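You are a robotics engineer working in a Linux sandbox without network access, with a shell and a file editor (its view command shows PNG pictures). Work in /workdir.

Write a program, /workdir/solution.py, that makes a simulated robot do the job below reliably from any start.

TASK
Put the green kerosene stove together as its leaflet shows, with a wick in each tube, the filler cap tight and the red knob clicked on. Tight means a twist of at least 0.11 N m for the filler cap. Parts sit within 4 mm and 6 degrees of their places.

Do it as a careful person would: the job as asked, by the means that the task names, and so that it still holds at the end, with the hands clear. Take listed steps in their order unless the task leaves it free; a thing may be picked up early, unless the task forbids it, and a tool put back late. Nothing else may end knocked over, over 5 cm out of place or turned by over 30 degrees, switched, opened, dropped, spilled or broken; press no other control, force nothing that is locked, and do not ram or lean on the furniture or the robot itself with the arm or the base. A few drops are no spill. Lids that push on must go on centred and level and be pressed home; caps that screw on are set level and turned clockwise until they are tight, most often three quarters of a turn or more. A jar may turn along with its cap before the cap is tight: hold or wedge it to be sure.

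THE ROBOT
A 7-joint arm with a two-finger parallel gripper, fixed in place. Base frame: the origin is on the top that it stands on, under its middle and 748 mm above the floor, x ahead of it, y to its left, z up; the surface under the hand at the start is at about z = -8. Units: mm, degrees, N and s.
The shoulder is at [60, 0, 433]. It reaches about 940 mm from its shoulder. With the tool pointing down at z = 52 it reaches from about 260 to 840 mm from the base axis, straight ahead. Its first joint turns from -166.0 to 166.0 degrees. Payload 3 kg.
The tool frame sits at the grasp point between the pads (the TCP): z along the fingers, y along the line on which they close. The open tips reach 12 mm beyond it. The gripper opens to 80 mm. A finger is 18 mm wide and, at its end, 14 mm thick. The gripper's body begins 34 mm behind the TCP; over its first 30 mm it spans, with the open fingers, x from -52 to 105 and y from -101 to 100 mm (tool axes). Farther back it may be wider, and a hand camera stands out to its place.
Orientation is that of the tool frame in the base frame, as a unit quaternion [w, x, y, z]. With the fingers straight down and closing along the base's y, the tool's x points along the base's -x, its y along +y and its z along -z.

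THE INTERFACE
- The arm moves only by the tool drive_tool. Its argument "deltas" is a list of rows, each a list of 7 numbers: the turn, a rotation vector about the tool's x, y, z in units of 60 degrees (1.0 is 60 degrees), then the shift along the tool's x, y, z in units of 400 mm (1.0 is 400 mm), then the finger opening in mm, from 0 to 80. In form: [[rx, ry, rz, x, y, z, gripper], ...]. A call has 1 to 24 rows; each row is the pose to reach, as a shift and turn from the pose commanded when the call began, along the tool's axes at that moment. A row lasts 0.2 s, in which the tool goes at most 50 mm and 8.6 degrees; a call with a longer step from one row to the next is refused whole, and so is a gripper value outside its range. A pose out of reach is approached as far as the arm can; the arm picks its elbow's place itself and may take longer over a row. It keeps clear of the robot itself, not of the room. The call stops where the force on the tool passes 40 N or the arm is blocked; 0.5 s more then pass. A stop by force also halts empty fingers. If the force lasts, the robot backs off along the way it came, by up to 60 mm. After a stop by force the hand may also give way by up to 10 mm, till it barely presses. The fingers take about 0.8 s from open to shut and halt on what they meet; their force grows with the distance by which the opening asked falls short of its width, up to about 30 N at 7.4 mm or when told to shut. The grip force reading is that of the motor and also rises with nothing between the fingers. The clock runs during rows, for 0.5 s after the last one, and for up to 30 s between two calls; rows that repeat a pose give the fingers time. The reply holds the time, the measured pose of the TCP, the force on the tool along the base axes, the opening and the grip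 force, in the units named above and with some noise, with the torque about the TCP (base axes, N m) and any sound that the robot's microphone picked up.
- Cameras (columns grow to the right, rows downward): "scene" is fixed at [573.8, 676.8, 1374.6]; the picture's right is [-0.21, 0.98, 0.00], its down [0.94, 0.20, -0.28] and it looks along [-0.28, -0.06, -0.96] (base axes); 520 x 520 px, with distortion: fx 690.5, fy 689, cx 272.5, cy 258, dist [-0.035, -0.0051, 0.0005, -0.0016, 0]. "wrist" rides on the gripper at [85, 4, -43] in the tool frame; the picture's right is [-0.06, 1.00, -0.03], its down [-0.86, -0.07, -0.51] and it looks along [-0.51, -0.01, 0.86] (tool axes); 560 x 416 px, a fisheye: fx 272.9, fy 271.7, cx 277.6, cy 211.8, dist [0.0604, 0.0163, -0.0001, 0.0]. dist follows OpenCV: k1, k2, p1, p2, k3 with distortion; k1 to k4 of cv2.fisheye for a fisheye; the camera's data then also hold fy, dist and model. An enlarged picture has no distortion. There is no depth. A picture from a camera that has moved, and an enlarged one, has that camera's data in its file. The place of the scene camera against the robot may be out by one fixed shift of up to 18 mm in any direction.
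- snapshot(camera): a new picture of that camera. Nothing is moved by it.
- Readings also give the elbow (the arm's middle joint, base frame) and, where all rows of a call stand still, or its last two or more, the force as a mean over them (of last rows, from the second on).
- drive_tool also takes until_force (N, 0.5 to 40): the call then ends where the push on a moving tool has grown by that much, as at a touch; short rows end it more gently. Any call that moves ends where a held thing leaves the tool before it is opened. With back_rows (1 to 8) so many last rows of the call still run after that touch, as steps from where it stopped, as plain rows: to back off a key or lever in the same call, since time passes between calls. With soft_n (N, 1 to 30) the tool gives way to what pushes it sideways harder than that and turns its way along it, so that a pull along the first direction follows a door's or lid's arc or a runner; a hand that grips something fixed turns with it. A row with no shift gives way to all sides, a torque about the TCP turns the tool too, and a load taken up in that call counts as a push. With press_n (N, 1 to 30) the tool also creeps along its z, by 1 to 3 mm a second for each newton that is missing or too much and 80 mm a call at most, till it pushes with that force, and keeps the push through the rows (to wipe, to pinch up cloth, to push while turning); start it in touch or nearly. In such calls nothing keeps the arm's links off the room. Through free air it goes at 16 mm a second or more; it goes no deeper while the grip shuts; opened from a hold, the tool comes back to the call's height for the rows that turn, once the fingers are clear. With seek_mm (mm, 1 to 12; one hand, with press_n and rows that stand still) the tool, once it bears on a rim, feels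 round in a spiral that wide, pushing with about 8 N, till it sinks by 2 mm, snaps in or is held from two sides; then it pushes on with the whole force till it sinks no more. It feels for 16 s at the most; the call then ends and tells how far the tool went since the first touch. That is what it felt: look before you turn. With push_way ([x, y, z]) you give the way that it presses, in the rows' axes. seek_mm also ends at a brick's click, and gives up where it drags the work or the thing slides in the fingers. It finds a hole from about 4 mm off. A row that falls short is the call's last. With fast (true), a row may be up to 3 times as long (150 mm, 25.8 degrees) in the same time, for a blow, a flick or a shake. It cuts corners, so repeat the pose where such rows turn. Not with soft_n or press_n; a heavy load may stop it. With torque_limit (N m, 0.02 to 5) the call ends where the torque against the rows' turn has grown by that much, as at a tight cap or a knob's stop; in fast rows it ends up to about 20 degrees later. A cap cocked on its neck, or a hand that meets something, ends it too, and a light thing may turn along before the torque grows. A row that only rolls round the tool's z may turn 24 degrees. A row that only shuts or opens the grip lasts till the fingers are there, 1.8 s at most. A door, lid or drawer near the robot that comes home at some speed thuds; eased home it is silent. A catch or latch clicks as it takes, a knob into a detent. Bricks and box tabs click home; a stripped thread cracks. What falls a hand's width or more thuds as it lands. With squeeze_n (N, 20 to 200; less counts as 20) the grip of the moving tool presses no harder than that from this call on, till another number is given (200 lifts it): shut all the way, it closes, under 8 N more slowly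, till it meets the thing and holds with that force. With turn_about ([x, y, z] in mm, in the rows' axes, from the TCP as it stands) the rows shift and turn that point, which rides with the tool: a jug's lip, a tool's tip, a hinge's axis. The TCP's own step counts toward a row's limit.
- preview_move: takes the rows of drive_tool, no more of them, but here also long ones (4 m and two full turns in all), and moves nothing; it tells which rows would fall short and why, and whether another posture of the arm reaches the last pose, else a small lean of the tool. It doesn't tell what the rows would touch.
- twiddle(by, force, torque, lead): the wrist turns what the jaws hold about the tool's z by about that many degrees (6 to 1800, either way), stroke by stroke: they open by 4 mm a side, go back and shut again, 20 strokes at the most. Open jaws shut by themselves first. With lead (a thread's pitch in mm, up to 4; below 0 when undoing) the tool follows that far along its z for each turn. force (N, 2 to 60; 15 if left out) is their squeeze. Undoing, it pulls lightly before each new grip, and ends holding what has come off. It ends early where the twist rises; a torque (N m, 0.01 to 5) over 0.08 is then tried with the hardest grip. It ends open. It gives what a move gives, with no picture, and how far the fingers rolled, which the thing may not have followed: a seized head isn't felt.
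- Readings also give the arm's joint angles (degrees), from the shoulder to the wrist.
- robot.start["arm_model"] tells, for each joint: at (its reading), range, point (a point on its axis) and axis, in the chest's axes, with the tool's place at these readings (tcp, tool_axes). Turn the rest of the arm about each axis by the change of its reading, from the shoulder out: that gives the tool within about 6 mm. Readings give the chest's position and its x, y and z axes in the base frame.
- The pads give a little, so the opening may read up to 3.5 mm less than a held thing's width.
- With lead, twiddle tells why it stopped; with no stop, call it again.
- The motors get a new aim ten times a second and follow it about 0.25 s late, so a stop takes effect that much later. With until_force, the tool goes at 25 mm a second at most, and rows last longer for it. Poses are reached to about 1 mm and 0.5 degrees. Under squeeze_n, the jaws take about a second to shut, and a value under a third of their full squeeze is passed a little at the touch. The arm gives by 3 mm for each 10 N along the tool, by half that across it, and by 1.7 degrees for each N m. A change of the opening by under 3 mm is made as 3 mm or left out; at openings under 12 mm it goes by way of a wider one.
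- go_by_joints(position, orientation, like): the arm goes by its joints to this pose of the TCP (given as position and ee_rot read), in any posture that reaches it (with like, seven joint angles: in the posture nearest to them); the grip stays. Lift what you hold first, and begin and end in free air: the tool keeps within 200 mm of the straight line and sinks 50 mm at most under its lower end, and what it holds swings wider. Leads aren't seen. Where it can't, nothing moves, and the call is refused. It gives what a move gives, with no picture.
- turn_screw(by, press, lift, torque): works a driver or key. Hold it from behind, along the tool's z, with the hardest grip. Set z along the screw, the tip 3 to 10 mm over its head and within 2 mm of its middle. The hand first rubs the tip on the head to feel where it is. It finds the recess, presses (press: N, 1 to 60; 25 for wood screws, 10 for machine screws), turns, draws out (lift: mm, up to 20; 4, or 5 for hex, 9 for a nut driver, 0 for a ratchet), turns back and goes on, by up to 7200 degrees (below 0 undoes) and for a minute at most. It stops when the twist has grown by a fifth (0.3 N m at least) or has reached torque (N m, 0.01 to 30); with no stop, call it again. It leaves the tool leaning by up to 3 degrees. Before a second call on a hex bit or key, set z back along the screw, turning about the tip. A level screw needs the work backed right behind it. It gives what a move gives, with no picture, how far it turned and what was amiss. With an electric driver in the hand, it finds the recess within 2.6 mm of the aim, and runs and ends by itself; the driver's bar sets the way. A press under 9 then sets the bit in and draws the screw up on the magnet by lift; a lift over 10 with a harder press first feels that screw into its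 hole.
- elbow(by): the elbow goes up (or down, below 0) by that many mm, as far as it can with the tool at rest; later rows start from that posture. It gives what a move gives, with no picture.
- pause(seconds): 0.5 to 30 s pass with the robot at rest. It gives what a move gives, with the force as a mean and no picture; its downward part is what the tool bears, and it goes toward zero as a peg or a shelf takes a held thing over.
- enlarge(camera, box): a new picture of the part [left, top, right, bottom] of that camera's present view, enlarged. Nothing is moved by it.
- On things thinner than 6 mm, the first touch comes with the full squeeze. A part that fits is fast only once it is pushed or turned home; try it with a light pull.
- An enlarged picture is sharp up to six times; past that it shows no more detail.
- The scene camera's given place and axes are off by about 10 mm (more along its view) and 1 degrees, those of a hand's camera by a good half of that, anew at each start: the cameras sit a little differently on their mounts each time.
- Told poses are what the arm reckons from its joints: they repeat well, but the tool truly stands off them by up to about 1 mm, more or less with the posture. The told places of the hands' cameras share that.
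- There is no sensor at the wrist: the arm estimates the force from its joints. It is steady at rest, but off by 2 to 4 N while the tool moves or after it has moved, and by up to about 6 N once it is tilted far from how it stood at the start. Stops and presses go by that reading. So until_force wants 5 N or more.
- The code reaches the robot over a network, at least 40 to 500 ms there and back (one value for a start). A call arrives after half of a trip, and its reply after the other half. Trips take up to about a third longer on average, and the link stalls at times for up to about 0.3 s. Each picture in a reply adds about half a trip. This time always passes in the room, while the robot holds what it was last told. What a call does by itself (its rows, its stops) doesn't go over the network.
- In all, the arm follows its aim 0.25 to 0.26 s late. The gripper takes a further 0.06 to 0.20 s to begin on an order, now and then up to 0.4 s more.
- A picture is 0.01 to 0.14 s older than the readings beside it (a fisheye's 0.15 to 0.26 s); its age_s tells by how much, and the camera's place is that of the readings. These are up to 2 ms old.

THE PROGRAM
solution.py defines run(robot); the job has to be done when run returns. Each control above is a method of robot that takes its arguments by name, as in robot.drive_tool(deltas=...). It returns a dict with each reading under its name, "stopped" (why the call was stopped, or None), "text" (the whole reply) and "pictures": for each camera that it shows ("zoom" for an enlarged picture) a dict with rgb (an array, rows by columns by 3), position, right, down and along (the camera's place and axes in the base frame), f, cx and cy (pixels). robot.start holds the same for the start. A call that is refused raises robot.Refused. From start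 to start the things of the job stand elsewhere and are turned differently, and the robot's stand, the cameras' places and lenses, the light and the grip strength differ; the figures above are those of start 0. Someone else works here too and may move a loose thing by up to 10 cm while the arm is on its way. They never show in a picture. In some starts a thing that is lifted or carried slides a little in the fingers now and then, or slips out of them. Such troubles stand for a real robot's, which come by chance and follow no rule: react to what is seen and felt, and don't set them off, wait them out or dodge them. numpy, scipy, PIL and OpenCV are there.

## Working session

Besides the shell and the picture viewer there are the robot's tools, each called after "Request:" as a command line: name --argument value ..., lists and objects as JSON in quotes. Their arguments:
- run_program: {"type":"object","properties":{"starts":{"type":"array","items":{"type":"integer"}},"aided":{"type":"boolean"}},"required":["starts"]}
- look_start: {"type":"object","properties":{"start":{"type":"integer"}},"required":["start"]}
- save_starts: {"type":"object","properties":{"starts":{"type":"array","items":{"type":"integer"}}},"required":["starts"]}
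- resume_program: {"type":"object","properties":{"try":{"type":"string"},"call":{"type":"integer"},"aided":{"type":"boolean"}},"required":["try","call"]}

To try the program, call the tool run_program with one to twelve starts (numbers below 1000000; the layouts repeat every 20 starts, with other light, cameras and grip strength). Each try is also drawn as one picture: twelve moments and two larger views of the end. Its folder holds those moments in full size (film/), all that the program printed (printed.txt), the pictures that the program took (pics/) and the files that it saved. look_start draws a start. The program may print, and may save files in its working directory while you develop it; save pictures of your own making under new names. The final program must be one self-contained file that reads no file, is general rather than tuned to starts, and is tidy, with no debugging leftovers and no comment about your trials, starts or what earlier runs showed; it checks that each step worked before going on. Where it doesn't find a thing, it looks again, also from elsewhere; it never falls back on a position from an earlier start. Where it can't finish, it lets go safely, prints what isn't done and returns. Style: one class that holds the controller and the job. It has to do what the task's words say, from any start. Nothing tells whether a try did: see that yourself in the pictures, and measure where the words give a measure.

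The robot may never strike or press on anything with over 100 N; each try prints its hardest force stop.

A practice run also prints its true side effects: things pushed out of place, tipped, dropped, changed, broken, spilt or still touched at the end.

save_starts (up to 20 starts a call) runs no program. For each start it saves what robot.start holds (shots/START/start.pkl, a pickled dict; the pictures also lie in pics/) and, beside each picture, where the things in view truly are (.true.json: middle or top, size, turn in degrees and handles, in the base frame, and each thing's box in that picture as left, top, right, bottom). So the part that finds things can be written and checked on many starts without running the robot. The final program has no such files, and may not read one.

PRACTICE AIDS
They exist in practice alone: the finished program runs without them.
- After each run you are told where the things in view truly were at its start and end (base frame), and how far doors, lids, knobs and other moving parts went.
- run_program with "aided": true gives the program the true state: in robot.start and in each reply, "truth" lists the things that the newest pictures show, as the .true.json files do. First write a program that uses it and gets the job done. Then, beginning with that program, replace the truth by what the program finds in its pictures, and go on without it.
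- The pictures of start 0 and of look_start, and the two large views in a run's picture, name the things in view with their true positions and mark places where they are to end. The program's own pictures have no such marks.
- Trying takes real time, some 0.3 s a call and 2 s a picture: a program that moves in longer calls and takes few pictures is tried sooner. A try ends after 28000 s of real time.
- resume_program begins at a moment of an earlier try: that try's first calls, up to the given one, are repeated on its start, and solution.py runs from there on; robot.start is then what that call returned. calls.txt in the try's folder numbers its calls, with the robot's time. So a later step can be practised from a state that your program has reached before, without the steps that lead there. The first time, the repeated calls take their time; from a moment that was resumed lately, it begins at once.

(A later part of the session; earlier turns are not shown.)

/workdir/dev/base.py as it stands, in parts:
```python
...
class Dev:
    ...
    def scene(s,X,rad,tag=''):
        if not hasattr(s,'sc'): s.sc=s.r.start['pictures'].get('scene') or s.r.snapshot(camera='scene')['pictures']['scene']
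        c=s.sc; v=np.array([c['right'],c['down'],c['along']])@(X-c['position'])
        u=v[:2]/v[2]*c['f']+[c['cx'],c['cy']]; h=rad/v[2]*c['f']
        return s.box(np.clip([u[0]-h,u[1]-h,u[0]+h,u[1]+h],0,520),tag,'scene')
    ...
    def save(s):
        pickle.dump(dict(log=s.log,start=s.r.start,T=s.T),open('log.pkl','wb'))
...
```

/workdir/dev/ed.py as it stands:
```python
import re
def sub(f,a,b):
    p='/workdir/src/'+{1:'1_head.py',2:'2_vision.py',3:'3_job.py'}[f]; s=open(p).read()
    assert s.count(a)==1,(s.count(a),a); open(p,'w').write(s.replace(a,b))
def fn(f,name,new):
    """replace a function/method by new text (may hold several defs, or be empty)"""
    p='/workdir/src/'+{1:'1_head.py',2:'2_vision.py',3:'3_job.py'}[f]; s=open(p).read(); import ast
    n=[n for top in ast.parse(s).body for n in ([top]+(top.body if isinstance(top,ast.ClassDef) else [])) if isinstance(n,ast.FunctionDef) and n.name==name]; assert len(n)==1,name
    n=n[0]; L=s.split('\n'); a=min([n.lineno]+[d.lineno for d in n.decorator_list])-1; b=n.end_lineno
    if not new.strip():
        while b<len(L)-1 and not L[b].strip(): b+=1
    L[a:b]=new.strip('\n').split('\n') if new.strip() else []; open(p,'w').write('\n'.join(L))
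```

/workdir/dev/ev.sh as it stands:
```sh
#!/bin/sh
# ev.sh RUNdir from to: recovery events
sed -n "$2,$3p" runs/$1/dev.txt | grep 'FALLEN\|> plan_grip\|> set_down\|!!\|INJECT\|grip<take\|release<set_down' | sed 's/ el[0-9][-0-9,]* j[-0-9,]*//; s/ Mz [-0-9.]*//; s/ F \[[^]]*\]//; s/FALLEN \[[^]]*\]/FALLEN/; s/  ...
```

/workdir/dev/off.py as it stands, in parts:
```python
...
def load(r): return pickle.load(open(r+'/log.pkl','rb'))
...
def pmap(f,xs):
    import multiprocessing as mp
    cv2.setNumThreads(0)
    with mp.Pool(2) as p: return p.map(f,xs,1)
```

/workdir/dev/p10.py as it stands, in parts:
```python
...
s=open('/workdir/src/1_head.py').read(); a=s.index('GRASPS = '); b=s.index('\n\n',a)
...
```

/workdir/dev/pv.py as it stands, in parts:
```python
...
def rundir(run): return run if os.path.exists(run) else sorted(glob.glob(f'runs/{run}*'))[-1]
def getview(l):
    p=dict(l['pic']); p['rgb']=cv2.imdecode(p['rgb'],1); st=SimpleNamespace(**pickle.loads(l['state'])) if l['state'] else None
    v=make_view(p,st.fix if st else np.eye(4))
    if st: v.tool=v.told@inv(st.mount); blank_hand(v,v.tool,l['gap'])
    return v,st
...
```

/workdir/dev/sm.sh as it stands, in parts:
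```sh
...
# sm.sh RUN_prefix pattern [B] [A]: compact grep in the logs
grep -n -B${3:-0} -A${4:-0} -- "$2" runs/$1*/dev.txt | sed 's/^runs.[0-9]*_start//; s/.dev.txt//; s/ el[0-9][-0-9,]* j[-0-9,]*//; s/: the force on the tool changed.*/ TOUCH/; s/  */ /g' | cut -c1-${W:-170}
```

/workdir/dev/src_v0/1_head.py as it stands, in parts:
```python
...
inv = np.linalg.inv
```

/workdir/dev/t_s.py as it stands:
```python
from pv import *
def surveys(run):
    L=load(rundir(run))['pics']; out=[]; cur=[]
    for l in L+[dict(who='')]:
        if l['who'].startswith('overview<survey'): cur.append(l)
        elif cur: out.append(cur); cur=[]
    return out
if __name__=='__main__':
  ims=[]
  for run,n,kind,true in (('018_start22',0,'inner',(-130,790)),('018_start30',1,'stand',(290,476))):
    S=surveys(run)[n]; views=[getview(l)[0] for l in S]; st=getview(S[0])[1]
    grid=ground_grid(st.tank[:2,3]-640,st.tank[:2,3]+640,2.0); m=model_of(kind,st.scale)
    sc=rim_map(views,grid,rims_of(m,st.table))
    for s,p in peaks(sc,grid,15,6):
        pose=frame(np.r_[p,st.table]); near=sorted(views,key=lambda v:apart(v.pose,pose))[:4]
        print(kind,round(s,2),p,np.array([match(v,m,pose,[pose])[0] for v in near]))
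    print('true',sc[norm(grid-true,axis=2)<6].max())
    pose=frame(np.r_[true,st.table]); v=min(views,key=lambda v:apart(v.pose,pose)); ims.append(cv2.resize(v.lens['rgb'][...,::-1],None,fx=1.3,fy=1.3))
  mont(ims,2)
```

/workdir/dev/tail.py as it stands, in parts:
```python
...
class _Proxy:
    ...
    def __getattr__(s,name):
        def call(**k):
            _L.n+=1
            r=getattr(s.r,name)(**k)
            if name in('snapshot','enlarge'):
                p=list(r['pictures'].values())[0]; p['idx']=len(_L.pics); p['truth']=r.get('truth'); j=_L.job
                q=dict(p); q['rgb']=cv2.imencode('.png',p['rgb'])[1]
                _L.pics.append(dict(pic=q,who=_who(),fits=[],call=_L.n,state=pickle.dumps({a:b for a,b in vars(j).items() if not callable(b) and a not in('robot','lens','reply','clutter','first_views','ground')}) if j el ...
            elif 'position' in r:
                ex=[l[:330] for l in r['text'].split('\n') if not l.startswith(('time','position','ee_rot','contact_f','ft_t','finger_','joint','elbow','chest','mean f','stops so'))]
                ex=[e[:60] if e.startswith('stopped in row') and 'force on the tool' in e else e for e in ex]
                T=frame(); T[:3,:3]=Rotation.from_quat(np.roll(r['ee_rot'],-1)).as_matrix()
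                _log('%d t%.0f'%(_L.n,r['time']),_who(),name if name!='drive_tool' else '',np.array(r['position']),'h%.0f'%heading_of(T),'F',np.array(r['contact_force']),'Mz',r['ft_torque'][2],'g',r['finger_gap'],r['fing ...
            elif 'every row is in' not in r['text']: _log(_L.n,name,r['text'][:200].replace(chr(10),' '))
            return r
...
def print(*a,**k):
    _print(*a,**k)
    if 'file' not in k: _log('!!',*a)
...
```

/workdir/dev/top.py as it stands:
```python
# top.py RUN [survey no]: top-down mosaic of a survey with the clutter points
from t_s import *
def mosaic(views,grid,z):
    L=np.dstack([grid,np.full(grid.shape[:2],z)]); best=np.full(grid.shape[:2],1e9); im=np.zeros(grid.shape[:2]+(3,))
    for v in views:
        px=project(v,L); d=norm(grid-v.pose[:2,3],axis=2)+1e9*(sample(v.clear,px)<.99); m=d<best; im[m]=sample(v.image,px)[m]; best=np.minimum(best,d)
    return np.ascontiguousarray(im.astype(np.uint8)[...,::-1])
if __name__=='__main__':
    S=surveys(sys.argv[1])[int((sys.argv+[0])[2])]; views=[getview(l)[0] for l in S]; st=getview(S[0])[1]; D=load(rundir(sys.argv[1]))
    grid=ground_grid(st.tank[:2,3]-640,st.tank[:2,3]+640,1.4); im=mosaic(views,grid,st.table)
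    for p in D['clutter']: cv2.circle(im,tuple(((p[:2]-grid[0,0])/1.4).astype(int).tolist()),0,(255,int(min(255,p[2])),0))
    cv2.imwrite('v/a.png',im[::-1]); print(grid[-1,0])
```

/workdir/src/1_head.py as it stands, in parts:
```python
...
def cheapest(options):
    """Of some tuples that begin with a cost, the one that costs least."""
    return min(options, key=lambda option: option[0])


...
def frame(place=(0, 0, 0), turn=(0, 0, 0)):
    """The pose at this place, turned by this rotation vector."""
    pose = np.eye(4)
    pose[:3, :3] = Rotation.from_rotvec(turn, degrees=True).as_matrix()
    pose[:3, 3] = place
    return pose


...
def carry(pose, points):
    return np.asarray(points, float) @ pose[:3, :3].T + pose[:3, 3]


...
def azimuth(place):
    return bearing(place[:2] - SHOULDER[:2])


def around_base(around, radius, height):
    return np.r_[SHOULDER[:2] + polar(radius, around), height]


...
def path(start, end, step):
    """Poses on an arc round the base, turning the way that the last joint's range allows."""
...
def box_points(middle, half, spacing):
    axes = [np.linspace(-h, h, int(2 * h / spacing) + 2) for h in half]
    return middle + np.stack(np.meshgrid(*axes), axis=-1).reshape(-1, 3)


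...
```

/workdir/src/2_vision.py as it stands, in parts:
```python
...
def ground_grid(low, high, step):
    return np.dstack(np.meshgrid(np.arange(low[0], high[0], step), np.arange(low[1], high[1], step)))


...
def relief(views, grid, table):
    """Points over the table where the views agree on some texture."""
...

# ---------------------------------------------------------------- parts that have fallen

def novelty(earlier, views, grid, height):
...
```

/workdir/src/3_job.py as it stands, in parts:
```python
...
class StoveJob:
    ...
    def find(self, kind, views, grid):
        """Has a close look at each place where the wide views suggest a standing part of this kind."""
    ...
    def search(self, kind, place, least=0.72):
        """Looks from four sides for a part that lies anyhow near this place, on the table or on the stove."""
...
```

View /workdir/v/a.png

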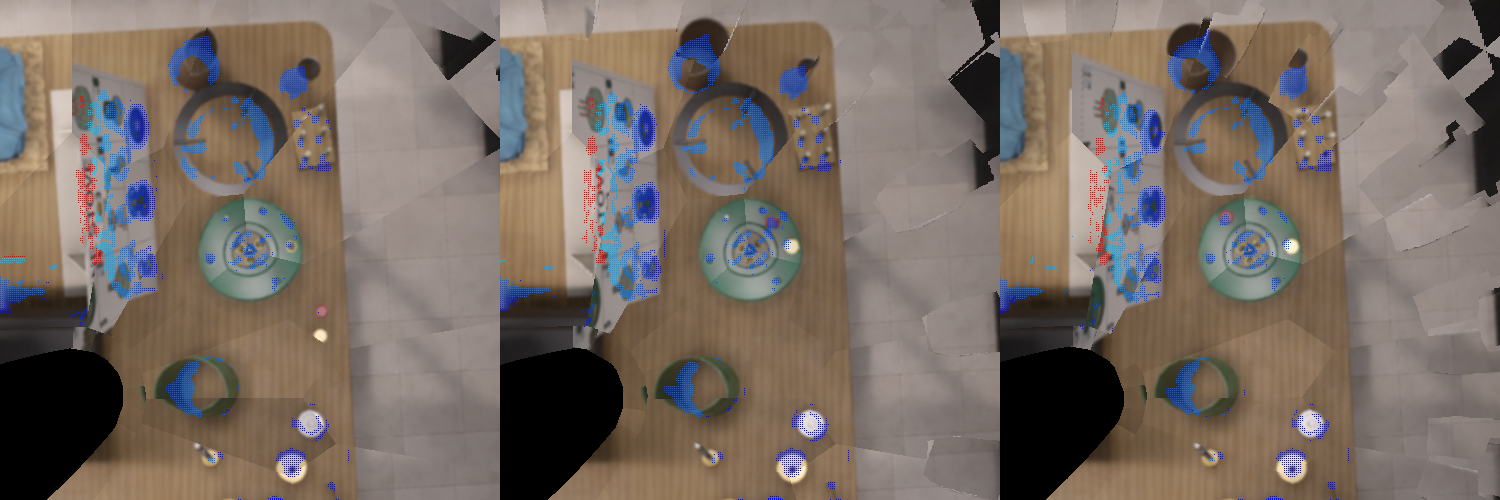

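```bash
cd /workdir && for d in runs/01[789]_* runs/02[0-3]_*; do grep -H -B3 '!!.*slipped' $d/dev.txt | grep -v '   #\|  > \|^--' ; done | sed 's/^runs.//; s/_start/_/; s/.dev.txt//; s/ el[0-9][-0-9,]* j[-0-9,]*//; s/ Mz [-0-9.]*//; s/ F \[[^]]*\]//; s/; the commanded.*//; s/the held thing left the tool/LEFT/; s/stopped in//; s/it slipped out.*//; s/  */ /g' | cut -c1-110; python - <<'E'
import json,glob
for n in (10,3,14):
  for f in glob.glob(f'/workdir/shots/{n}/pics/*scene.true.json'):
    d=json.load(open(f)); d=d if isinstance(d,list) else d.get('things',d)
    print([t for t in d if 'leaflet' in t['name']])
E
```

```text
017_21-158 t382 rise<fly<place [248.1 648.6 171. ] h-150 g 25.8 38.2
017_21-159 t383 fly<place elbow [247.9 648.9 171.1] h-150 g 25.8 38.1 out of reach, approached as far as the a
017_21-160 t385 fly<place [220.8 620. 171. ] h172 g 0.0 25.4 heard: thud row 6: LEFT
017_21:!! red knob: 
018_21-378 t822 follow<feel<lower [522.9 295. 24.5] h60 g 30.3 0.0
018_21-379 t823 grip<pick [523. 295. 24.6] h60 g 13.9 37.9
018_21-380 t824 follow<rise<pick [523.1 295. 54.6] h60 g 0.0 26.8 row 4: LEFT
018_21:!! spreader: 
018_30-365 t723 follow<rise<pick [444.6 513.8 145.5] h93 g 19.2 37.7
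018_30-366 t724 follow<fly<place [455. 485.2 261.7] h94 g 0.0 29.6 row 6: LEFT
018_30:!! pot stand: 
019_0-418 t870 follow<rise<take [-15.2 706.5 140. ] h140 g 1.1 29.9
019_0-419 t872 follow<fly<place [101. 635.4 261.5] h119 g 0.0 23.3 row 9: LEFT
019_0:!! heat shield: 
019_11-304 t716 follow<rise<take [ 40.3 798. 100.9] h-110 g 43.2 29.8
019_11-305 t718 follow<fly<place [ 61.1 781.5 135.9] h-117 g 0.0 21.8 row 4: LEFT
019_11:!! inner sleeve: 
019_22-77 t178 follow<rise<take [241.9 474. 46. ] h140 g 28.9 28.1
019_22-78 t180 follow<fly<place [202.8 528.5 104.6] h100 g 0.0 21.1 heard: thud row 7: LEFT
019_22:!! filler cap: 
020_1-175 t403 follow<feel<lower [523. 294.2 24.9] h80 g 29.7 0.0
020_1-176 t404 grip<take<pick [523. 294.2 25. ] h80 g 14.3 33.9
020_1-177 t406 follow<rise<take [523.1 293.8 54.8] h80 g 0.0 26.3 row 4: LEFT
020_1:!! spreader 
020_10-192 t483 follow<feel<lower [372.1 -21. 104.1] h40 g 17.4 0.0
020_10-193 t484 grip<take<pick [372.2 -21. 104.1] h40 g 1.0 28.3
020_10-194 t486 follow<rise<take [371.6 -20.8 134. ] h40 g 0.0 19.5 row 5: LEFT
020_10:!! shield 
022_1-654 t1606 follow<feel<lower [523.6 294. 24.7] h90 g 30.1 0.0
022_1-655 t1608 grip<take<pick [523.7 294.1 24.7] h90 g 14.0 34.2
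022_1-656 t1609 follow<rise<take [523.2 294.5 55.4] h90 g 0.0 25.5 row 5: LEFT
022_1:!! spreader: 
022_18-376 t1067 follow<fly<set_down [253.9 253.5 89.2] h166 g 28.7 30.1
022_18-377 t1070 follow<fly<set_down [266.4 264.2 100.6] h-120 g 0.0 22.4 row 12: LEFT
022_18:!! filler cap: 
023_16-516 t1426 follow<feel<lower [ 359.6 -127. 123.6] h21 g 36.8 0.1
023_16-517 t1428 grip<take<pick [ 359.6 -127.1 123.5] h21 g 20.9 41.4
023_16-518 t1429 follow<rise<take [ 359.5 -127.3 153.4] h21 g 0.0 31.8 row 5: LEFT
023_16:!! red knob: 
023_18-351 t783 follow<feel<lower [ 74.1 819.7 78.8] h120 g 59.7 0.1
023_18-352 t785 grip<take<pick [ 74.3 819. 79.1] h120 g 45.5 29.5
023_18-353 t786 follow<rise<take [ 73.5 819.5 108.5] h120 g 17.4 0.1 row 5: LEFT
023_18:!! inner sleeve: 
023_2-199 t544 follow<fly<set_down [246.7 418.4 107. ] h67 g 0.0 17.4 row 17: LEFT
023_2:!! filler cap: 
023_2-404 t1222 follow<feel<lower [250.3 434.7 15.8] h15 g 44.4 0.1
023_2-405 t1223 grip<take<pick [250.3 434.7 15.8] h15 g 28.3 24.9
023_2-406 t1225 follow<rise<take [250.5 434.3 45.2] h15 g 0.0 19.6 row 5: LEFT
023_2:!! filler cap: 
023_2-738 t2402 follow<fly<set_down [241.5 414. 111.5] h72 g 0.0 19.5 row 19: LEFT
023_2:!! filler cap: 
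[]
[]
[]
```

```bash
cd /workdir && sed -n '1645,1690p' runs/023_start17/dev.txt | grep -v go_by_j | sed 's/ el[0-9][-0-9,]* j[-0-9,]*//; s/ Mz [-0-9.]*//; s/: the force on the tool changed.*/ TOUCH/; s/  */ /g' | cut -c1-175; echo; sed -n '950,1290p' runs/023_start17/dev.txt | grep 'outer' | sed 's/  */ /g' | cut -c1-130 | awk 'NR%2==1' | head -30
```

```text
1396 t3293 follow<swing<hover [264.2 415.6 380.2] h64 F [ 0. -1.4 0. ] g 28.6 0.0
 FALLEN [213.2 316.6 -9.6] #514 stand q0.59 [216.3 290.8 58.3] tilt 84 err [-201.7 235.8 -3.7] tilt 0
1405 t3333 follow<swing<hover [547.3 52.6 379.7] h7 F [ 0.9 0.7 -0.4] g 28.6 0.0
 FALLEN [437.2 42.6 -9.6] #518 stand q0.97 [417.5 54.8 62.4] tilt 0 err [-0.5 -0.2 0.4] tilt 0
 > plan_grip stand cost 1.7 turn 29 tilt 0 slant 0
 > plan_grip stand cost 1.7 turn 29 tilt 0 slant 0
1410 t3372 follow<fly<take [502.2 37.8 211.7] h79 F [ 0.6 -1.2 0.9] g 36.6 0.1
 #522 confirm<take stand 0.90 [417.6 54.2 -9.7] tilt 0.1 yaw -171.0 err [-0.3 -0.7 0.4] tilt 0 yaw -0.0 
1412 t3375 follow<feel<lower [503. 37.2 161.5] h79 F [0.5 0. 2.6] g 36.6 0.1
 #523 confirm<take stand 0.89 [417.9 54.5 -9.7] tilt 0.1 yaw -170.9 err [ 0. -0.5 0.4] tilt 0 yaw 0.1 
1414 t3379 follow<feel<lower [503.2 38. 121.7] h79 F [ 0.3 -0.6 2.7] g 36.6 0.1
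1415 t3380 grip<take<pick [503.1 38. 121.5] h79 F [ 0.8 -0.6 2.1] g 17.4 44.0
1416 t3381 follow<rise<take [503. 37.7 151.2] h79 F [ 0.8 -0.5 -3.6] g 17.4 44.3
 > plan_turn cost 2.2
1417 t3386 follow<fly<place [606.1 368.4 308.5] h120 F [ 0.3 -1.3 -2.2] g 17.4 44.0
 #524 track_load<line_up stand 0.58 [533.1 328.2 177.8] tilt 1.5 yaw -129.9 err [ 3.2 -6.6 1.8] tilt 1 yaw 5.1 slide [ 0.2 -0.2 -2.3] [ 1.2 -0.6 -0.5]
 #524 track_load<line_up stand 0.67 [530.7 330.4 177.8] tilt 0.7 yaw -131.8 err [ 0.9 -2.9 1.9] tilt 1 yaw 3.2 slide [-2.5 -0.5 -1.5] [0.7 0.5 1.4]
 #524 track_tank<line_up tank 0.70 [530.6 326.6 -9.6] tilt 0.0 yaw 110.3 err [-0.4 -0.4 -0.3] tilt 0 yaw 0.3 
1419 t3388 follow<place [607.1 367.9 308.9] h122 F [ 0.9 0. -2.6] g 17.4 43.9
1420 t3393 follow<feel<lower [606.6 367.4 203.3] h122 F [ 0.4 -0.6 -0.7] g 17.4 43.5
 #525 track_load<line_up stand 0.61 [530.7 326.5 73.7] tilt 0.2 yaw -129.5 err [ 0.9 -3.5 1.8] tilt 1 yaw 3.5 slide [-0.4 -0.2 -0. ] [ 0. 0.1 -0.3]
 #525 track_load<line_up stand 0.61 [530.7 326.5 73.7] tilt 0.2 yaw -129.5 err [ 0.9 -3.5 1.8] tilt 1 yaw 3.5 slide [-0.4 -0.2 -0. ] [ 0. 0.1 -0.3]
 #525 track_tank<line_up tank 0.72 [530.4 326.3 -9.6] tilt 0.0 yaw 110.7 err [-0.6 -0.7 -0.3] tilt 0 yaw 0.7 
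1422 t3394 follow<settle<place [606.3 366.7 203.2] h122 F [ 0.5 -0.3 -2.2] g 17.4 43.7
1423 t3395 follow<settle<place [605.5 367.6 203.1] h122 F [ 0.6 -0.8 -1.9] g 17.4 44.4
1424 t3397 follow<feel<place [605.4 367.8 196.9] h122 F [-0.1 0.4 -2.3] g 17.4 44.5 stopped in row 6 TOUCH
1425 t3398 follow<feel<place [606.4 368.1 196.1] h122 F [ 0. 0.8 -2.4] g 17.4 43.5 stopped in row 3 TOUCH
1426 t3406 place [604.6 367. 180.2] h120 F [ 0.4 -0.8 -1.8] g 17.4 44.0 the tool went since the first touch: [-1.5, -1.3, -15.9] stopped in row 3: it sank and bears again, or 
1427 t3407 release<place [604.7 367. 180.3] h120 F [ 0.5 -1.1 1.2] g 25.4 0.1
1428 t3409 follow<rise<place [604.2 366.6 204.8] h120 F [ 0.2 -0.2 0.4] g 25.4 0.0
1429 t3412 follow<fly<inspect [528.8 298.8 322.3] h80 F [0.4 0.6 1.1] g 25.4 0.1
 #526 track_tank<locate tank 0.72 [530.4 326.2 -9.6] tilt 0.0 yaw 110.2 err [-0.6 -0.8 -0.3] tilt 0 yaw 0.2 
 #526 locate stand 0.32 [530. 326.2 51.8] tilt 0.1 yaw 110.2 err [ 5.9 -2.9 1.9] tilt 0 yaw 5.2 
 #526 locate stand 0.48 [526.4 327.1 51.2] tilt 2.6 yaw 110.2 err [-0.8 -1.9 1.3] tilt 0 yaw 5.2 
!! pot stand: it does not sit on its seat
1431 t3414 follow<rise<withdraw [528.7 298.7 352.2] h80 F [-0.2 -0.7 0.1] g 25.4 0.0
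1432 t3415 follow<fly<withdraw [528.6 298.8 352. ] h80 F [-0.2 -0.7 0. ] g 25.4 0.0
1433 t3416 follow<fly<inspect [528. 298.3 331.4] h80 F [ 2. -0.7 2.3] g 25.4 0.1
 #527 track_tank<locate tank 0.73 [530.9 325.9 -9.6] tilt 0.0 yaw 110.4 err [-0.1 -1.1 -0.3] tilt 0 yaw 0.4 

 #305 find<survey outer 0.66 [117.7 338.1 -9.6] tilt 0.0 err [-2.3 0.1 -1.2] tilt 2 
 #306 find<survey outer 0.20 [123.5 357.2 -9.6] tilt 0.0 err [ 3.5 19.2 -1.2] tilt 2 
 #307 find<survey outer 0.29 [ 294.5 -315.9 -9.6] tilt 0.0 err [ 174.5 -653.9 -1.2] tilt 2 
 #308 find<survey outer 0.31 [ 327.6 -320.6 -9.6] tilt 0.0 err [ 207.6 -658.6 -1.2] tilt 2 
 #309 find<survey outer 0.29 [234.2 295.3 -9.6] tilt 0.0 err [114.2 -42.7 -1.2] tilt 2 
 #310 find<survey outer 0.32 [250.1 308.7 -9.6] tilt 0.0 err [130.1 -29.3 -1.2] tilt 2 
 #311 find<survey outer 0.27 [ 277. -313. -9.6] tilt 0.0 err [ 157. -651. -1.2] tilt 2 
 #312 find<survey outer 0.29 [ 304.1 -316.3 -9.6] tilt 0.0 err [ 184.1 -654.3 -1.2] tilt 2 
!! outer sleeve: it was not found
 #327 locate outer 0.41 [532.7 326.8 64. ] tilt 7.5 err [417.3 -6.6 72. ] tilt 2 
 FALLEN [553.2 528.6 -9.6] #352 outer q0.60 [566.8 542.5 66.7] tilt 113 err [446.8 204.5 24.7] tilt 2
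 FALLEN [553.2 528.6 100.4] #352 outer q0.58 [588.5 590. 113.9] tilt 98 err [468.5 252. 71.9] tilt 2
 FALLEN [499.2 432.6 -9.6] #360 outer q0.57 [504.9 371.6 59.3] tilt 79 err [384.9 33.6 17.3] tilt 2
 FALLEN [499.2 432.6 100.4] #360 outer q0.62 [505. 410.9 129.4] tilt 46 err [385. 72.9 87.4] tilt 2
 #364 find<survey outer 0.30 [112.1 322. -9.6] tilt 0.0 err [ -7.9 -16. -1.2] tilt 2 
 #365 find<survey outer 0.29 [108.5 336. -9.6] tilt 0.0 err [-11.5 -2. -1.2] tilt 2 
 #366 find<survey outer 0.32 [ 304. -342.7 -9.6] tilt 0.0 err [ 184. -680.7 -1.2] tilt 2 
 #367 find<survey outer 0.33 [ 329. -334.3 -9.6] tilt 0.0 err [ 209. -672.3 -1.2] tilt 2 
 #368 find<survey outer 0.26 [235.9 300.1 -9.6] tilt 0.0 err [115.9 -37.9 -1.2] tilt 2 
 #369 find<survey outer 0.33 [269.7 312.1 -9.6] tilt 0.0 err [149.7 -25.9 -1.2] tilt 2 
 #370 find<survey outer 0.29 [ 530.4 -478.1 -9.6] tilt 0.0 err [ 410.4 -816.1 -1.2] tilt 2 
 #371 find<survey outer 0.40 [ 527.3 -534.1 -9.6] tilt 0.0 err [ 407.3 -872.1 -1.2] tilt 2 
 #372 locate outer 0.35 [530.4 327. 63.2] tilt 0.1 err [410.4 -11. 71.6] tilt 2 
 FALLEN [269.2 -81.4 -9.6] #393 outer q0.63 [ 255.5 -112.2 100.1] tilt 113 err [ 135.5 -450.2 58.1] tilt 2
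 FALLEN [553.2 528.6 45.4] #397 outer q0.63 [597.8 574.8 43.2] tilt 121 err [477.8 236.8 1.2] tilt 2
 FALLEN [107.2 336.6 -9.6] #401 outer q0.99 [119.4 337.8 42.7] tilt 2 err [-0.6 -0.2 0.7] tilt 2
 > plan_grip outer cost 3.2 turn -107 tilt 2 slant 0
 #406 confirm<take outer 0.95 [121.2 338.1 -7.7] tilt 2.1 err [-0.6 -0.1 0.7] tilt 2 
```

```bash
cd /workdir && cat > dev/t_st.py <<'E'
import glob,re,sys
for f in sorted(glob.glob('runs/01[5-9]_*/dev.txt')+glob.glob('runs/02*/dev.txt')):
    L=open(f).read().split('\n')
    for i,l in enumerate(L):
        m=re.search(r'confirm<\w+ stand .*?yaw (\S+)',l)
        if m: yaw=float(m[1]); k=i
        if 'track_load<line_up stand' in l and 'track_load' not in L[i-1] and 'fly' in L[i-1]:
            g=[x for x in L[k:i] if ' grip<' in x]
            if not g: continue
            h=float(re.search(r' h(\S+)',g[0])[1]); best=max(L[i:i+2],key=lambda x:float(re.search(r'stand (\S+)',x)[1]) if 'stand' in x else 0)
            print(f[5:-8],'rel %.0f'%((h-yaw)%120),re.search(r' g (\S+)',g[0])[1],re.sub(r' +',' ',re.sub(r'\[.*?\] tilt.*?err','err',best[best.find('stand'):],1)))
E
python dev/t_st.py; grep -h 'track_load<line_up \(shield\|outer\)' runs/019*/dev.txt | awk 'NR%4==2' | sed 's/  */ /g; s/\[[^]]*\] tilt [0-9.]* err/err/; s/.*line_up//' | cut -c1-100
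```

```text
018_start21 rel 0 20.7 stand 0.77 err [-0.4 1. 0.4] tilt 0 yaw 0.0 slide [-0. 0.5 0.2] [ 0.2 0.4 -0.3]
018_start24 rel 0 19.2 stand 0.82 err [ 0.1 0.8 -0.1] tilt 1 yaw 0.2 slide [-0.6 0.4 0.6] [ 0.6 0.4 -0.3]
018_start37 rel 0 20.8 stand 0.75 err [ 0.1 -0.1 -0.3] tilt 0 yaw -0.0 slide [0.1 0.1 0.3] [ 0.4 -0.2 0.4]
019_start12 rel 120 20.4 stand 0.76 err [ 1. -0.5 -1. ] tilt 1 yaw -0.2 slide [-0.1 -1. 1.5] [0.3 0.1 0.3]
019_start3 rel 0 20.2 stand 0.72 err [ 0.3 -0.2 -0.3] tilt 0 yaw 0.2 slide [0.3 0.1 0.6] [0.3 0.2 0.4]
019_start34 rel 1 21.4 stand 0.85 err [0.2 0. 0.1] tilt 2 yaw 0.4 slide [-0.5 0.2 0.8] [ 1.7 -0.1 -0.5]
019_start5 rel 0 19.6 stand 0.88 err [ 0.9 0.4 -0. ] tilt 0 yaw -0.3 slide [-0.2 -0. 0.5] [ 0.4 0.1 -1.1]
019_start6 rel 60 20.2 stand 0.72 err [-0.8 -0.2 -1.2] tilt 0 yaw -0.3 slide [-0.2 -0.2 1.3] [0. 0.3 0.2]
019_start7 rel 61 20.9 stand 0.70 err [ 0.1 -0.1 0.4] tilt 1 yaw 0.4 slide [-1.3 -0.7 1. ] [-0.8 0.2 0.2]
019_start8 rel 120 20.7 stand 0.74 err [ 0.4 0.1 -1.3] tilt 0 yaw -0.2 slide [-0.4 -0.4 1.4] [0. 0.1 0.3]
019_start9 rel 120 19.1 stand 0.85 err [ 1. -0.5 -0.5] tilt 1 yaw 0.4 slide [-0.2 0.1 0.6] [ 0.2 -0. -0.2]
022_start18 rel 64 20.6 stand 0.67 err [ 0.4 -0.6 -0. ] tilt 1 yaw 0.4 slide [-0.6 -0.5 -0.5] [-0.6 -0.6 0.3]
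023_start17 rel 10 17.4 stand 0.67 err [ 0.9 -2.9 1.9] tilt 1 yaw 3.2 slide [-2.5 -0.5 -1.5] [0.7 0.5 1.4]
 outer 0.94 err [-0. -0.7 -0.4] tilt 0 slide [-0.9 -0.6 0.5] [-0.3 0.2 0.1]
 outer 0.96 err [ 1.4 -0.1 -1.3] tilt 0 slide [-0.7 -0.1 1. ] [-0. 0.3 -0.2]
 shield 0.92 err [ 1.1 -0.1 -1.1] tilt 1 slide [-3.1 0.2 1. ] [ 1.2 0.3 -0.1]
 outer 0.94 err [-0.1 0.3 -0.4] tilt 1 slide [-1.3 -0.1 0.8] [ 0.7 0.2 -0.4]
 shield 0.92 err [-0.2 0.4 -0.5] tilt 1 slide [1.9 0. 0.3] [ 1.2 0.2 -0.7]
 outer 0.93 err [-0.5 -0.3 -0.4] tilt 1 slide [1.9 0.6 0.5] [ 1.1 0. -0.5]
 shield 0.91 err [ 0.4 -0.1 -0.7] tilt 1 slide [-4.4 -0.4 -0. ] [ 1.1 0.1 -0.3]
 outer 0.90 err [ 0.5 0.4 -0.1] tilt 0 slide [ 0.9 -0.6 0.7] [-0.4 0.2 -0.1]
 shield 0.84 err [ 0.1 0.2 -0.2] tilt 1 slide [-0.8 -0.3 0.4] [ 0.8 0.1 -0.1]
 outer 0.92 err [-0.2 -0.1 -0.9] tilt 0 slide [-1.1 -0.1 2.9] [ 0.5 0.3 -0.5]
 shield 0.92 err [-0. 0.1 -0.8] tilt 1 slide [-4.1 -0.8 0.6] [ 1.1 0.2 -0.5]
 outer 0.95 err [-0. 1. 0.1] tilt 0 slide [-1.8 -0.5 0.2] [-0.2 0.1 0.2]
 shield 0.90 err [-0.1 -0.2 0.3] tilt 1 slide [-0.6 0.2 -0. ] [ 1.2 0.1 -0.3]
 outer 0.91 err [ 0.5 0.6 -0.9] tilt 1 slide [-2.2 0.6 1.3] [ 1.2 0.3 -0.6]
 shield 0.89 err [-0.1 0.6 -0.9] tilt 1 slide [0.6 0.1 1. ] [ 1.1 0.1 -0.4]
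 outer 0.89 err [ 0.7 -0.6 -1.4] tilt 0 slide [0.1 0.1 1. ] [ 0.2 0.1 -0.6]
 shield 0.88 err [ 0.8 -1. -1. ] tilt 1 slide [ 2.8 -0.2 0.5] [ 0.9 0.1 -0.7]/workdir/dev/t_st.py:11: DeprecationWarning: 'count' is passed as positional argument
  print(f[5:-8],'rel %.0f'%((h-yaw)%120),re.search(r' g (\S+)',g[0])[1],re.sub(r' +',' ',re.sub(r'\[.*?\] tilt.*?err','err',best[best.find('stand'):],1)))
```

```bash
cd /workdir && dev/ev.sh 023_start17 1686 1800; for f in runs/01[89]*/dev.txt runs/02*/dev.txt; do awk -v f=$f '/ locate [a-z]* /{k=$3; l=$0} /press<secure|fly<press/{if(k!="knob"&&l!=p){print f,l;p=l}}' $f; done | cut -c1-150; echo; dev/ev.sh 023_start14 495 670 | grep -v plan_grip;  sed -n '660,667p' runs/023_start14/dev.txt | cut -c1-150; sed -n '595,599p' runs/023_start15/dev.txt | cut -c1-150;  sed -n '611,615p;298,302p' runs/023_start17/dev.txt | cut -c1-150
```

```text
!! pot stand: it does not sit on its seat
 FALLEN #546 stand q0.55 [522.5 336.6 132.4] tilt 8 err [-1.5 7.6 10.4] tilt 0
 FALLEN #546 stand q0.55 [537.7 376.3 126.7] tilt 53 err [13.7 47.3 4.7] tilt 0
 FALLEN #546 stand q0.50 [534.6 355.8 134.3] tilt 48 err [10.6 26.8 12.3] tilt 0
 FALLEN #550 stand q0.56 [506.2 343.3 150.4] tilt 161 err [-17.8 14.3 28.4] tilt 0
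 FALLEN #550 stand q0.54 [486.6 353.4 211.4] tilt 63 err [-37.4 24.4 89.4] tilt 0
 FALLEN #550 stand q0.56 [474.5 361.1 172.2] tilt 67 err [-49.5 32.1 50.2] tilt 0
 FALLEN #554 stand q0.94 [523.5 329.1 122.3] tilt 0 err [-0.5 0.1 0.3] tilt 0
 FALLEN #554 stand q0.58 [497.4 277.5 124.9] tilt 89 err [-26.6 -51.5 2.9] tilt 0
 FALLEN #554 stand q0.52 [529.8 279.5 135.4] tilt 55 err [ 5.8 -49.5 13.4] tilt 0
 FALLEN #558 stand q0.57 [245.2 371.9 56.9] tilt 71 err [-278.8 42.9 -65.1] tilt 0
 FALLEN #562 stand q0.56 [177.3 466.5 81.9] tilt 106 err [-346.7 137.5 -40.1] tilt 0
 FALLEN #566 stand q0.55 [565.3 454.2 154.8] tilt 44 err [ 41.3 125.2 32.8] tilt 0
 FALLEN #566 stand q0.54 [584.8 463.5 94.7] tilt 70 err [ 60.8 134.5 -27.3] tilt 0
 FALLEN #566 stand q0.55 [505.6 456.5 115. ] tilt 66 err [-18.4 127.5 -7. ] tilt 0
 FALLEN #570 stand q0.55 [516.6 337.9 134.7] tilt 8 err [-7.4 8.9 12.7] tilt 0
 FALLEN #570 stand q0.63 [532.2 340.5 86.7] tilt 164 err [ 8.2 11.5 -35.3] tilt 0
 FALLEN #570 stand q0.57 [474.6 297. 116.4] tilt 93 err [-49.4 -32. -5.6] tilt 0
 FALLEN #574 stand q0.66 [ 61.5 291. 98. ] tilt 71 err [-462.5 -38. -24. ] tilt 0
!! pot stand: it was not found

!! filler cap: it could not be stood up
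 FALLEN #177 cap q0.62 [ 150. -361.5 41.6] tilt 94 err [-219. -205.5 -28.4] tilt 180
 FALLEN #181 cap q0.43 [ 212.1 -203.7 57.7] tilt 87 err [-156.9 -47.7 -12.3] tilt 180
 FALLEN #185 cap q0.49 [ 286.5 -342.6 58.1] tilt 83 err [ -82.5 -186.6 -11.9] tilt 180
 FALLEN #189 cap q0.62 [ 140.6 -219.8 58. ] tilt 80 err [-228.4 -63.8 -12. ] tilt 180
 FALLEN nothing
 FALLEN #197 cap q0.63 [ 368.6 -155.8 59.7] tilt 178 err [ -0.4 0.2 -10.3] tilt 180
 FALLEN #197 cap q0.81 [ 368.1 -156.5 68.6] tilt 178 err [-0.9 -0.5 -1.4] tilt 180
574 t1606 grip<take<pick [ 148.1 -365.3 134.2] h-39 g 21.3 26.6
 > set_down stand cost 11.0 (best 11.0) turn 6 tilt 0 part tilt 0 [ 218.5 -295.4]
579 t1617 release<set_down<pick [ 188.6 -379.6 133.3] h-20 g 29.4 0.1
 FALLEN #204 stand q0.95 [ 218.7 -294.7 73.9] tilt 0 err [-1.3 0.3 -0.1] tilt 0
598 t1679 grip<take<pick [ 204. -384. 133.7] h-10 g 18.4 25.9
 > set_down stand cost 11.0 (best 11.0) turn 7 tilt 0 part tilt 1 [ 213.7 -293.7]
603 t1691 release<set_down<pick [ 180. -376.6 134.7] h-20 g 26.2 0.1
 FALLEN #211 stand q0.81 [ 218.7 -297.1 71.6] tilt 1 err [ 0.7 -0.1 -2.4] tilt 0
!! filler cap: it isn't where it was
  > plan_grip cap cost 56.6 turn -149 tilt 63 slant 117
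  > plan_grip stand cost 1.9 turn 27 tilt 1 slant 0
  > plan_grip stand cost 1.9 turn 27 tilt 1 slant 0
619 t1756 follow<fly<take  [ 224.9 -386.3  221.7] h4 F [-2.3  0.7 -1.1] Mz -0.07 g 37.3 0.0 el744,-1 j-68,3,1,3,24,-74
   #215 confirm<take stand 0.62 [ 219.8 -296.9   -2.6] tilt 1.1 yaw 114.8 err [ 0.4 -0.3 -2.4] tilt 0 yaw -0.2 
621 t1759 follow<feel<lower  [ 224.3 -386.4  171.4] h5 F [ 0.8 -1.1 -1.9] Mz -0.02 g 37.3 0.1 el725,-5 j-71,12,4,2,16,-74
   #216 confirm<take stand 0.49 [ 220.3 -296.8   -2.6] tilt 1.1 yaw 115.3 err [ 0.9 -0.2 -2.4] tilt 0 yaw 0.3 
!! filler cap: it isn't where it was
  > plan_grip stand cost 1.7 turn -29 tilt 0 slant 0
  > plan_grip cap cost 76.9 turn 14 tilt 29 slant 152
580 t1867 follow<fly<take  [405.1 115.9 307.7] h78 F [-1.1  3.2  0.1] Mz 0.0 g 45.4 0.1 el697,-177 j-118,40,116,-20,24,-59
   #168 confirm<take cap 0.00 [404.2 116.2   7.1] tilt 178.9  err [-0.7  1.3 -0.1] tilt 180 
!! filler cap: it isn't where it was
262 t634 follow<feel<lower  [335.  625.7  43.3] h-150 F [-1.  -0.1  1. ] Mz -0.06 g 41.6 0.0 el514,-25 j60,61,7,-4,41,-143
   #105 confirm<take knob 0.74 [336.2 626.5   2.2] tilt 90.3  err [-1.5 -1.  -0.9] tilt 90 
264 t637 follow<feel<lower  [334.5 625.4  19. ] h-150 F [ 0.2 -0.3  0.1] Mz 0.01 g 41.6 0.0 el494,-26 j60,65,7,-5,40,-143 stopped in row 11: the force
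265 t638 follow<feel<lower  [334.5 625.5  18.1] h-150 F [-0.2 -0.5  0.5] Mz -0.02 g 41.6 0.1 el494,-27 j60,65,7,-5,40,-143 stopped in row 3: the force
!! red knob: the hand met something on its way down
  > plan_grip wick cost 0.1 turn -21 tilt 0 slant 0
523 t1305 follow<fly<take  [631.  392.7 152. ] h66 F [ 1.2 -0.6  0.2] Mz 0.03 g 25.8 0.1 el580,-58 j17,49,20,-22,44,-19
524 t1307 follow<fly<take  [572.1 532.8 151.8] h70 F [-0.7 -1.8  0.4] Mz -0.08 g 25.8 0.0 el538,-52 j31,58,21,-23,52,-13
   #192 confirm<take stored wick 0.29 [573.  532.3  -3.8] tilt 0.0  err [-44.  -15.7   0. ] tilt 0 
!! wick: it isn't where it was
```

```bash
cd /workdir && cat > dev/p15.py <<'E'
from ed import *
sub(2,'''# ---------------------------------------------------------------- parts that have fallen
''','''def with_boards(points, table):
    """Adds the whole rectangle of each tall, leaning board, of which the points hold only the print."""
    rest = points[points[:, 2] > table + 40]
    while len(tall := rest[rest[:, 2] > table + 170]) > 60:
        middle = tall[KDTree(tall).query_ball_point(tall, 150, return_length=True).argmax()]
        close = norm(rest[:, :2] - middle[:2], axis=1) < 330
        near, rest, planes = rest[close], rest[~close], []
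        for heading, lean in product(range(360), range(10, 30, 2)):
            board = frame(middle, (0, 0, heading)) @ frame(turn=(0, lean, 0))
            counts, depths = np.histogram((near - middle) @ board[:3, 0], 20, (-40, 40))
            counts = np.convolve(counts, (1, 2, 1), "same")
            planes.append((-counts.max(), board @ frame((depths[counts.argmax()] + 2, 0, 0))))
        board = cheapest(planes)[1]
        local = carry(inv(board), near)
        local = local[np.abs(local[:, 0]) < 8]
        if len(local) > 400:
            low, high = np.percentile(local, (0.3, 99.7), axis=0) * (0, 1, 1)
            points = np.vstack([points, carry(board, box_points((low + high) / 2, (high - low) / 2 + (0, 25, 15), 8))])
    return points


# ---------------------------------------------------------------- parts that have fallen
''')
E
cd dev && python p15.py && cd .. && cat > dev/t_b.py <<'E'
from top import *
def one(a):
    run,n=a.split(':'); S=surveys(run)[int(n)]; views=[getview(l)[0] for l in S]; st=getview(S[0])[1]; stations=azimuth(st.tank[:3,3])+np.arange(-80,61,10)
    cf='dev/cases/cl_%s_%s.npy'%(run,n)
    if not os.path.exists(cf):
        rim = np.array([around_base(around + more, 960, 0) for around in stations for more in (-20, 0, 20)]); g=ground_grid(rim.min(0), rim.max(0), 2.0)
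        np.save(cf,relief(views,g,st.table))
    C=np.load(cf); t=time.time(); B=with_boards(C,st.table)[len(C):]; t=time.time()-t
    T=[t for l in load(rundir(run))['pics'][:25] for t in l['pic']['truth'] or [] if 'leaflet' in t['name']]; T={t['name']:t for t in T}; out=a+' %.1fs'%t
    for t in T.values():
        F=frame((*t['centre'][:2],st.table),(0,0,t['yaw'])); L=carry(inv(F),B); L=L[norm(L[:,:2],axis=1)<330]
        out+=' | %s %s '%(t['name'][:5],np.int32(t['size']))+(str(np.int32([L[:,0].min(),L[:,0].max(),L[:,2].max()])) if len(L) else 'none')
    return out
print('\n'.join(pmap(one,sys.argv[1:])))
E
python dev/t_b.py 023_start10:0 023_start10:4 $(for s in 1 2 4 14 15 16 17 18 19; do echo runs/023_start$s:0; done | sed 's/runs.//')  019_start3:0 019_start5:0 019_start6:0 019_start7:0 019_start8:0 019_start9:0 019_start11:0 019_start12:0 019_start13:0
```

```text
023_start10:0 0.5s | stove [412 189 260] [-240  220  271]
023_start10:4 0.5s | stove [412 189 260] [-250  215  270]
023_start1:0 0.5s | stove [411 188 260] [-236  221  276] | press [411 188 260] [-236  222  276]
023_start2:0 0.2s | stove [419 192 265] [-322  236  281]
023_start4:0 0.3s | stove [406 186 256] [-322  212  270]
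023_start14:0 0.5s | stove [392 180 247] [-214  217  263] | press [392 180 247] [-221  211  229]
023_start15:0 0.5s | stove [400 184 253] [-325  224  266] | press [400 184 253] [-221  235  245]
023_start16:0 0.5s | stove [409 188 259] [-232  228  276]
023_start17:0 0.5s | stove [414 190 261] [-233  227  276] | press [414 190 261] [-232  239  279]
023_start18:0 0.5s | stove [415 190 262] [-236  221  276] | press [415 190 262] [-124  253  258]
023_start19:0 0.5s | stove [411 188 260] [-236  221  276] | press [411 188 260] [-236  222  276]
019_start3:0 0.5s | stove [392 180 247] [-225  214  261]
019_start5:0 0.3s | stove [398 183 252] [-328  234  261]
019_start6:0 0.5s | stove [408 187 258] [-323  223  271]
019_start7:0 0.5s | stove [404 185 255] [-272  211  271]
019_start8:0 0.3s | stove [401 184 253] [-226  217  266]
019_start9:0 0.5s | stove [399 183 252] [-232  236  270]
019_start11:0 0.5s | stove [407 187 257] [-234  240  271] | press [407 187 257] [-224  218  276]
019_start12:0 0.5s | stove [402 184 254] [-227  232  266]
019_start13:0 0.5s | stove [409 188 259] [-226  218  275]
```

```bash
cd /workdir && cat > dev/p16.py <<'E'
from ed import *
sub(2,'''        local = carry(inv(board), near)
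        local = local[np.abs(local[:, 0]) < 8]
        if len(local) > 400:
            low, high = np.percentile(local, (0.3, 99.7), axis=0) * (0, 1, 1)
            points = np.vstack([points, carry(board, box_points((low + high) / 2, (high - low) / 2 + (0, 25, 15), 8))])
''','''        local = carry(inv(board), near)
        upper = local[(np.abs(local[:, 0]) < 8) & (near[:, 2] > table + 125)]
        if len(upper) > 200:
            (_, left, _), (_, right, top) = np.percentile(upper, (0.5, 99.5), axis=0)
            sheet = carry(board, box_points((0, (left + right) / 2, top - 125), (0, (right - left) / 2 + 25, 140), 8))
            points = np.vstack([points, sheet[sheet[:, 2] > table]])
''')
E
cd dev && python p16.py && cd .. && python dev/t_b.py 023_start10:0 023_start10:4 $(for s in 1 2 4 14 15 16 17 18 19; do echo runs/023_start$s:0; done | sed 's/runs.//')  019_start3:0 019_start5:0 019_start6:0 019_start7:0 019_start8:0 019_start9:0 019_start11:0 019_start12:0 019_start13:0 | sed 's/\[[0-9]* 1.. ...\]//g' | paste - - 
```

```text
023_start10:0 0.5s | stove  [-227  221  271]	023_start10:4 0.5s | stove  [-230  216  270]
023_start1:0 0.5s | stove  [-227  220  276] | press  [-157  224  276]	023_start2:0 0.2s | stove  [-243  214  281]
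023_start4:0 0.3s | stove  [-237  212  271]	023_start14:0 0.5s | stove  [-212  217  263] | press  [-72 212 230]
023_start15:0 0.5s | stove  [-234  220  266] | press  [-22 236 245]	023_start16:0 0.5s | stove  [-232  225  276]
023_start17:0 0.5s | stove  [-232  227  276] | press  [-223  237  279]	023_start18:0 0.5s | stove  [-236  221  276] | press  [ 12 229 258]
023_start19:0 0.5s | stove  [-227  220  276] | press  [-157  224  276]	019_start3:0 0.5s | stove  [-225  212  261]
019_start5:0 0.3s | stove  [-319  208  263]	019_start6:0 0.5s | stove  [-237  223  271]
019_start7:0 0.5s | stove  [-231  211  271]	019_start8:0 0.3s | stove  [-226  217  266]
019_start9:0 0.5s | stove  [-232  230  270]	019_start11:0 0.5s | stove  [-234  237  271] | press  [-167  218  276]
019_start12:0 0.5s | stove  [-227  212  266]	019_start13:0 0.5s | stove  [-224  218  275]
```

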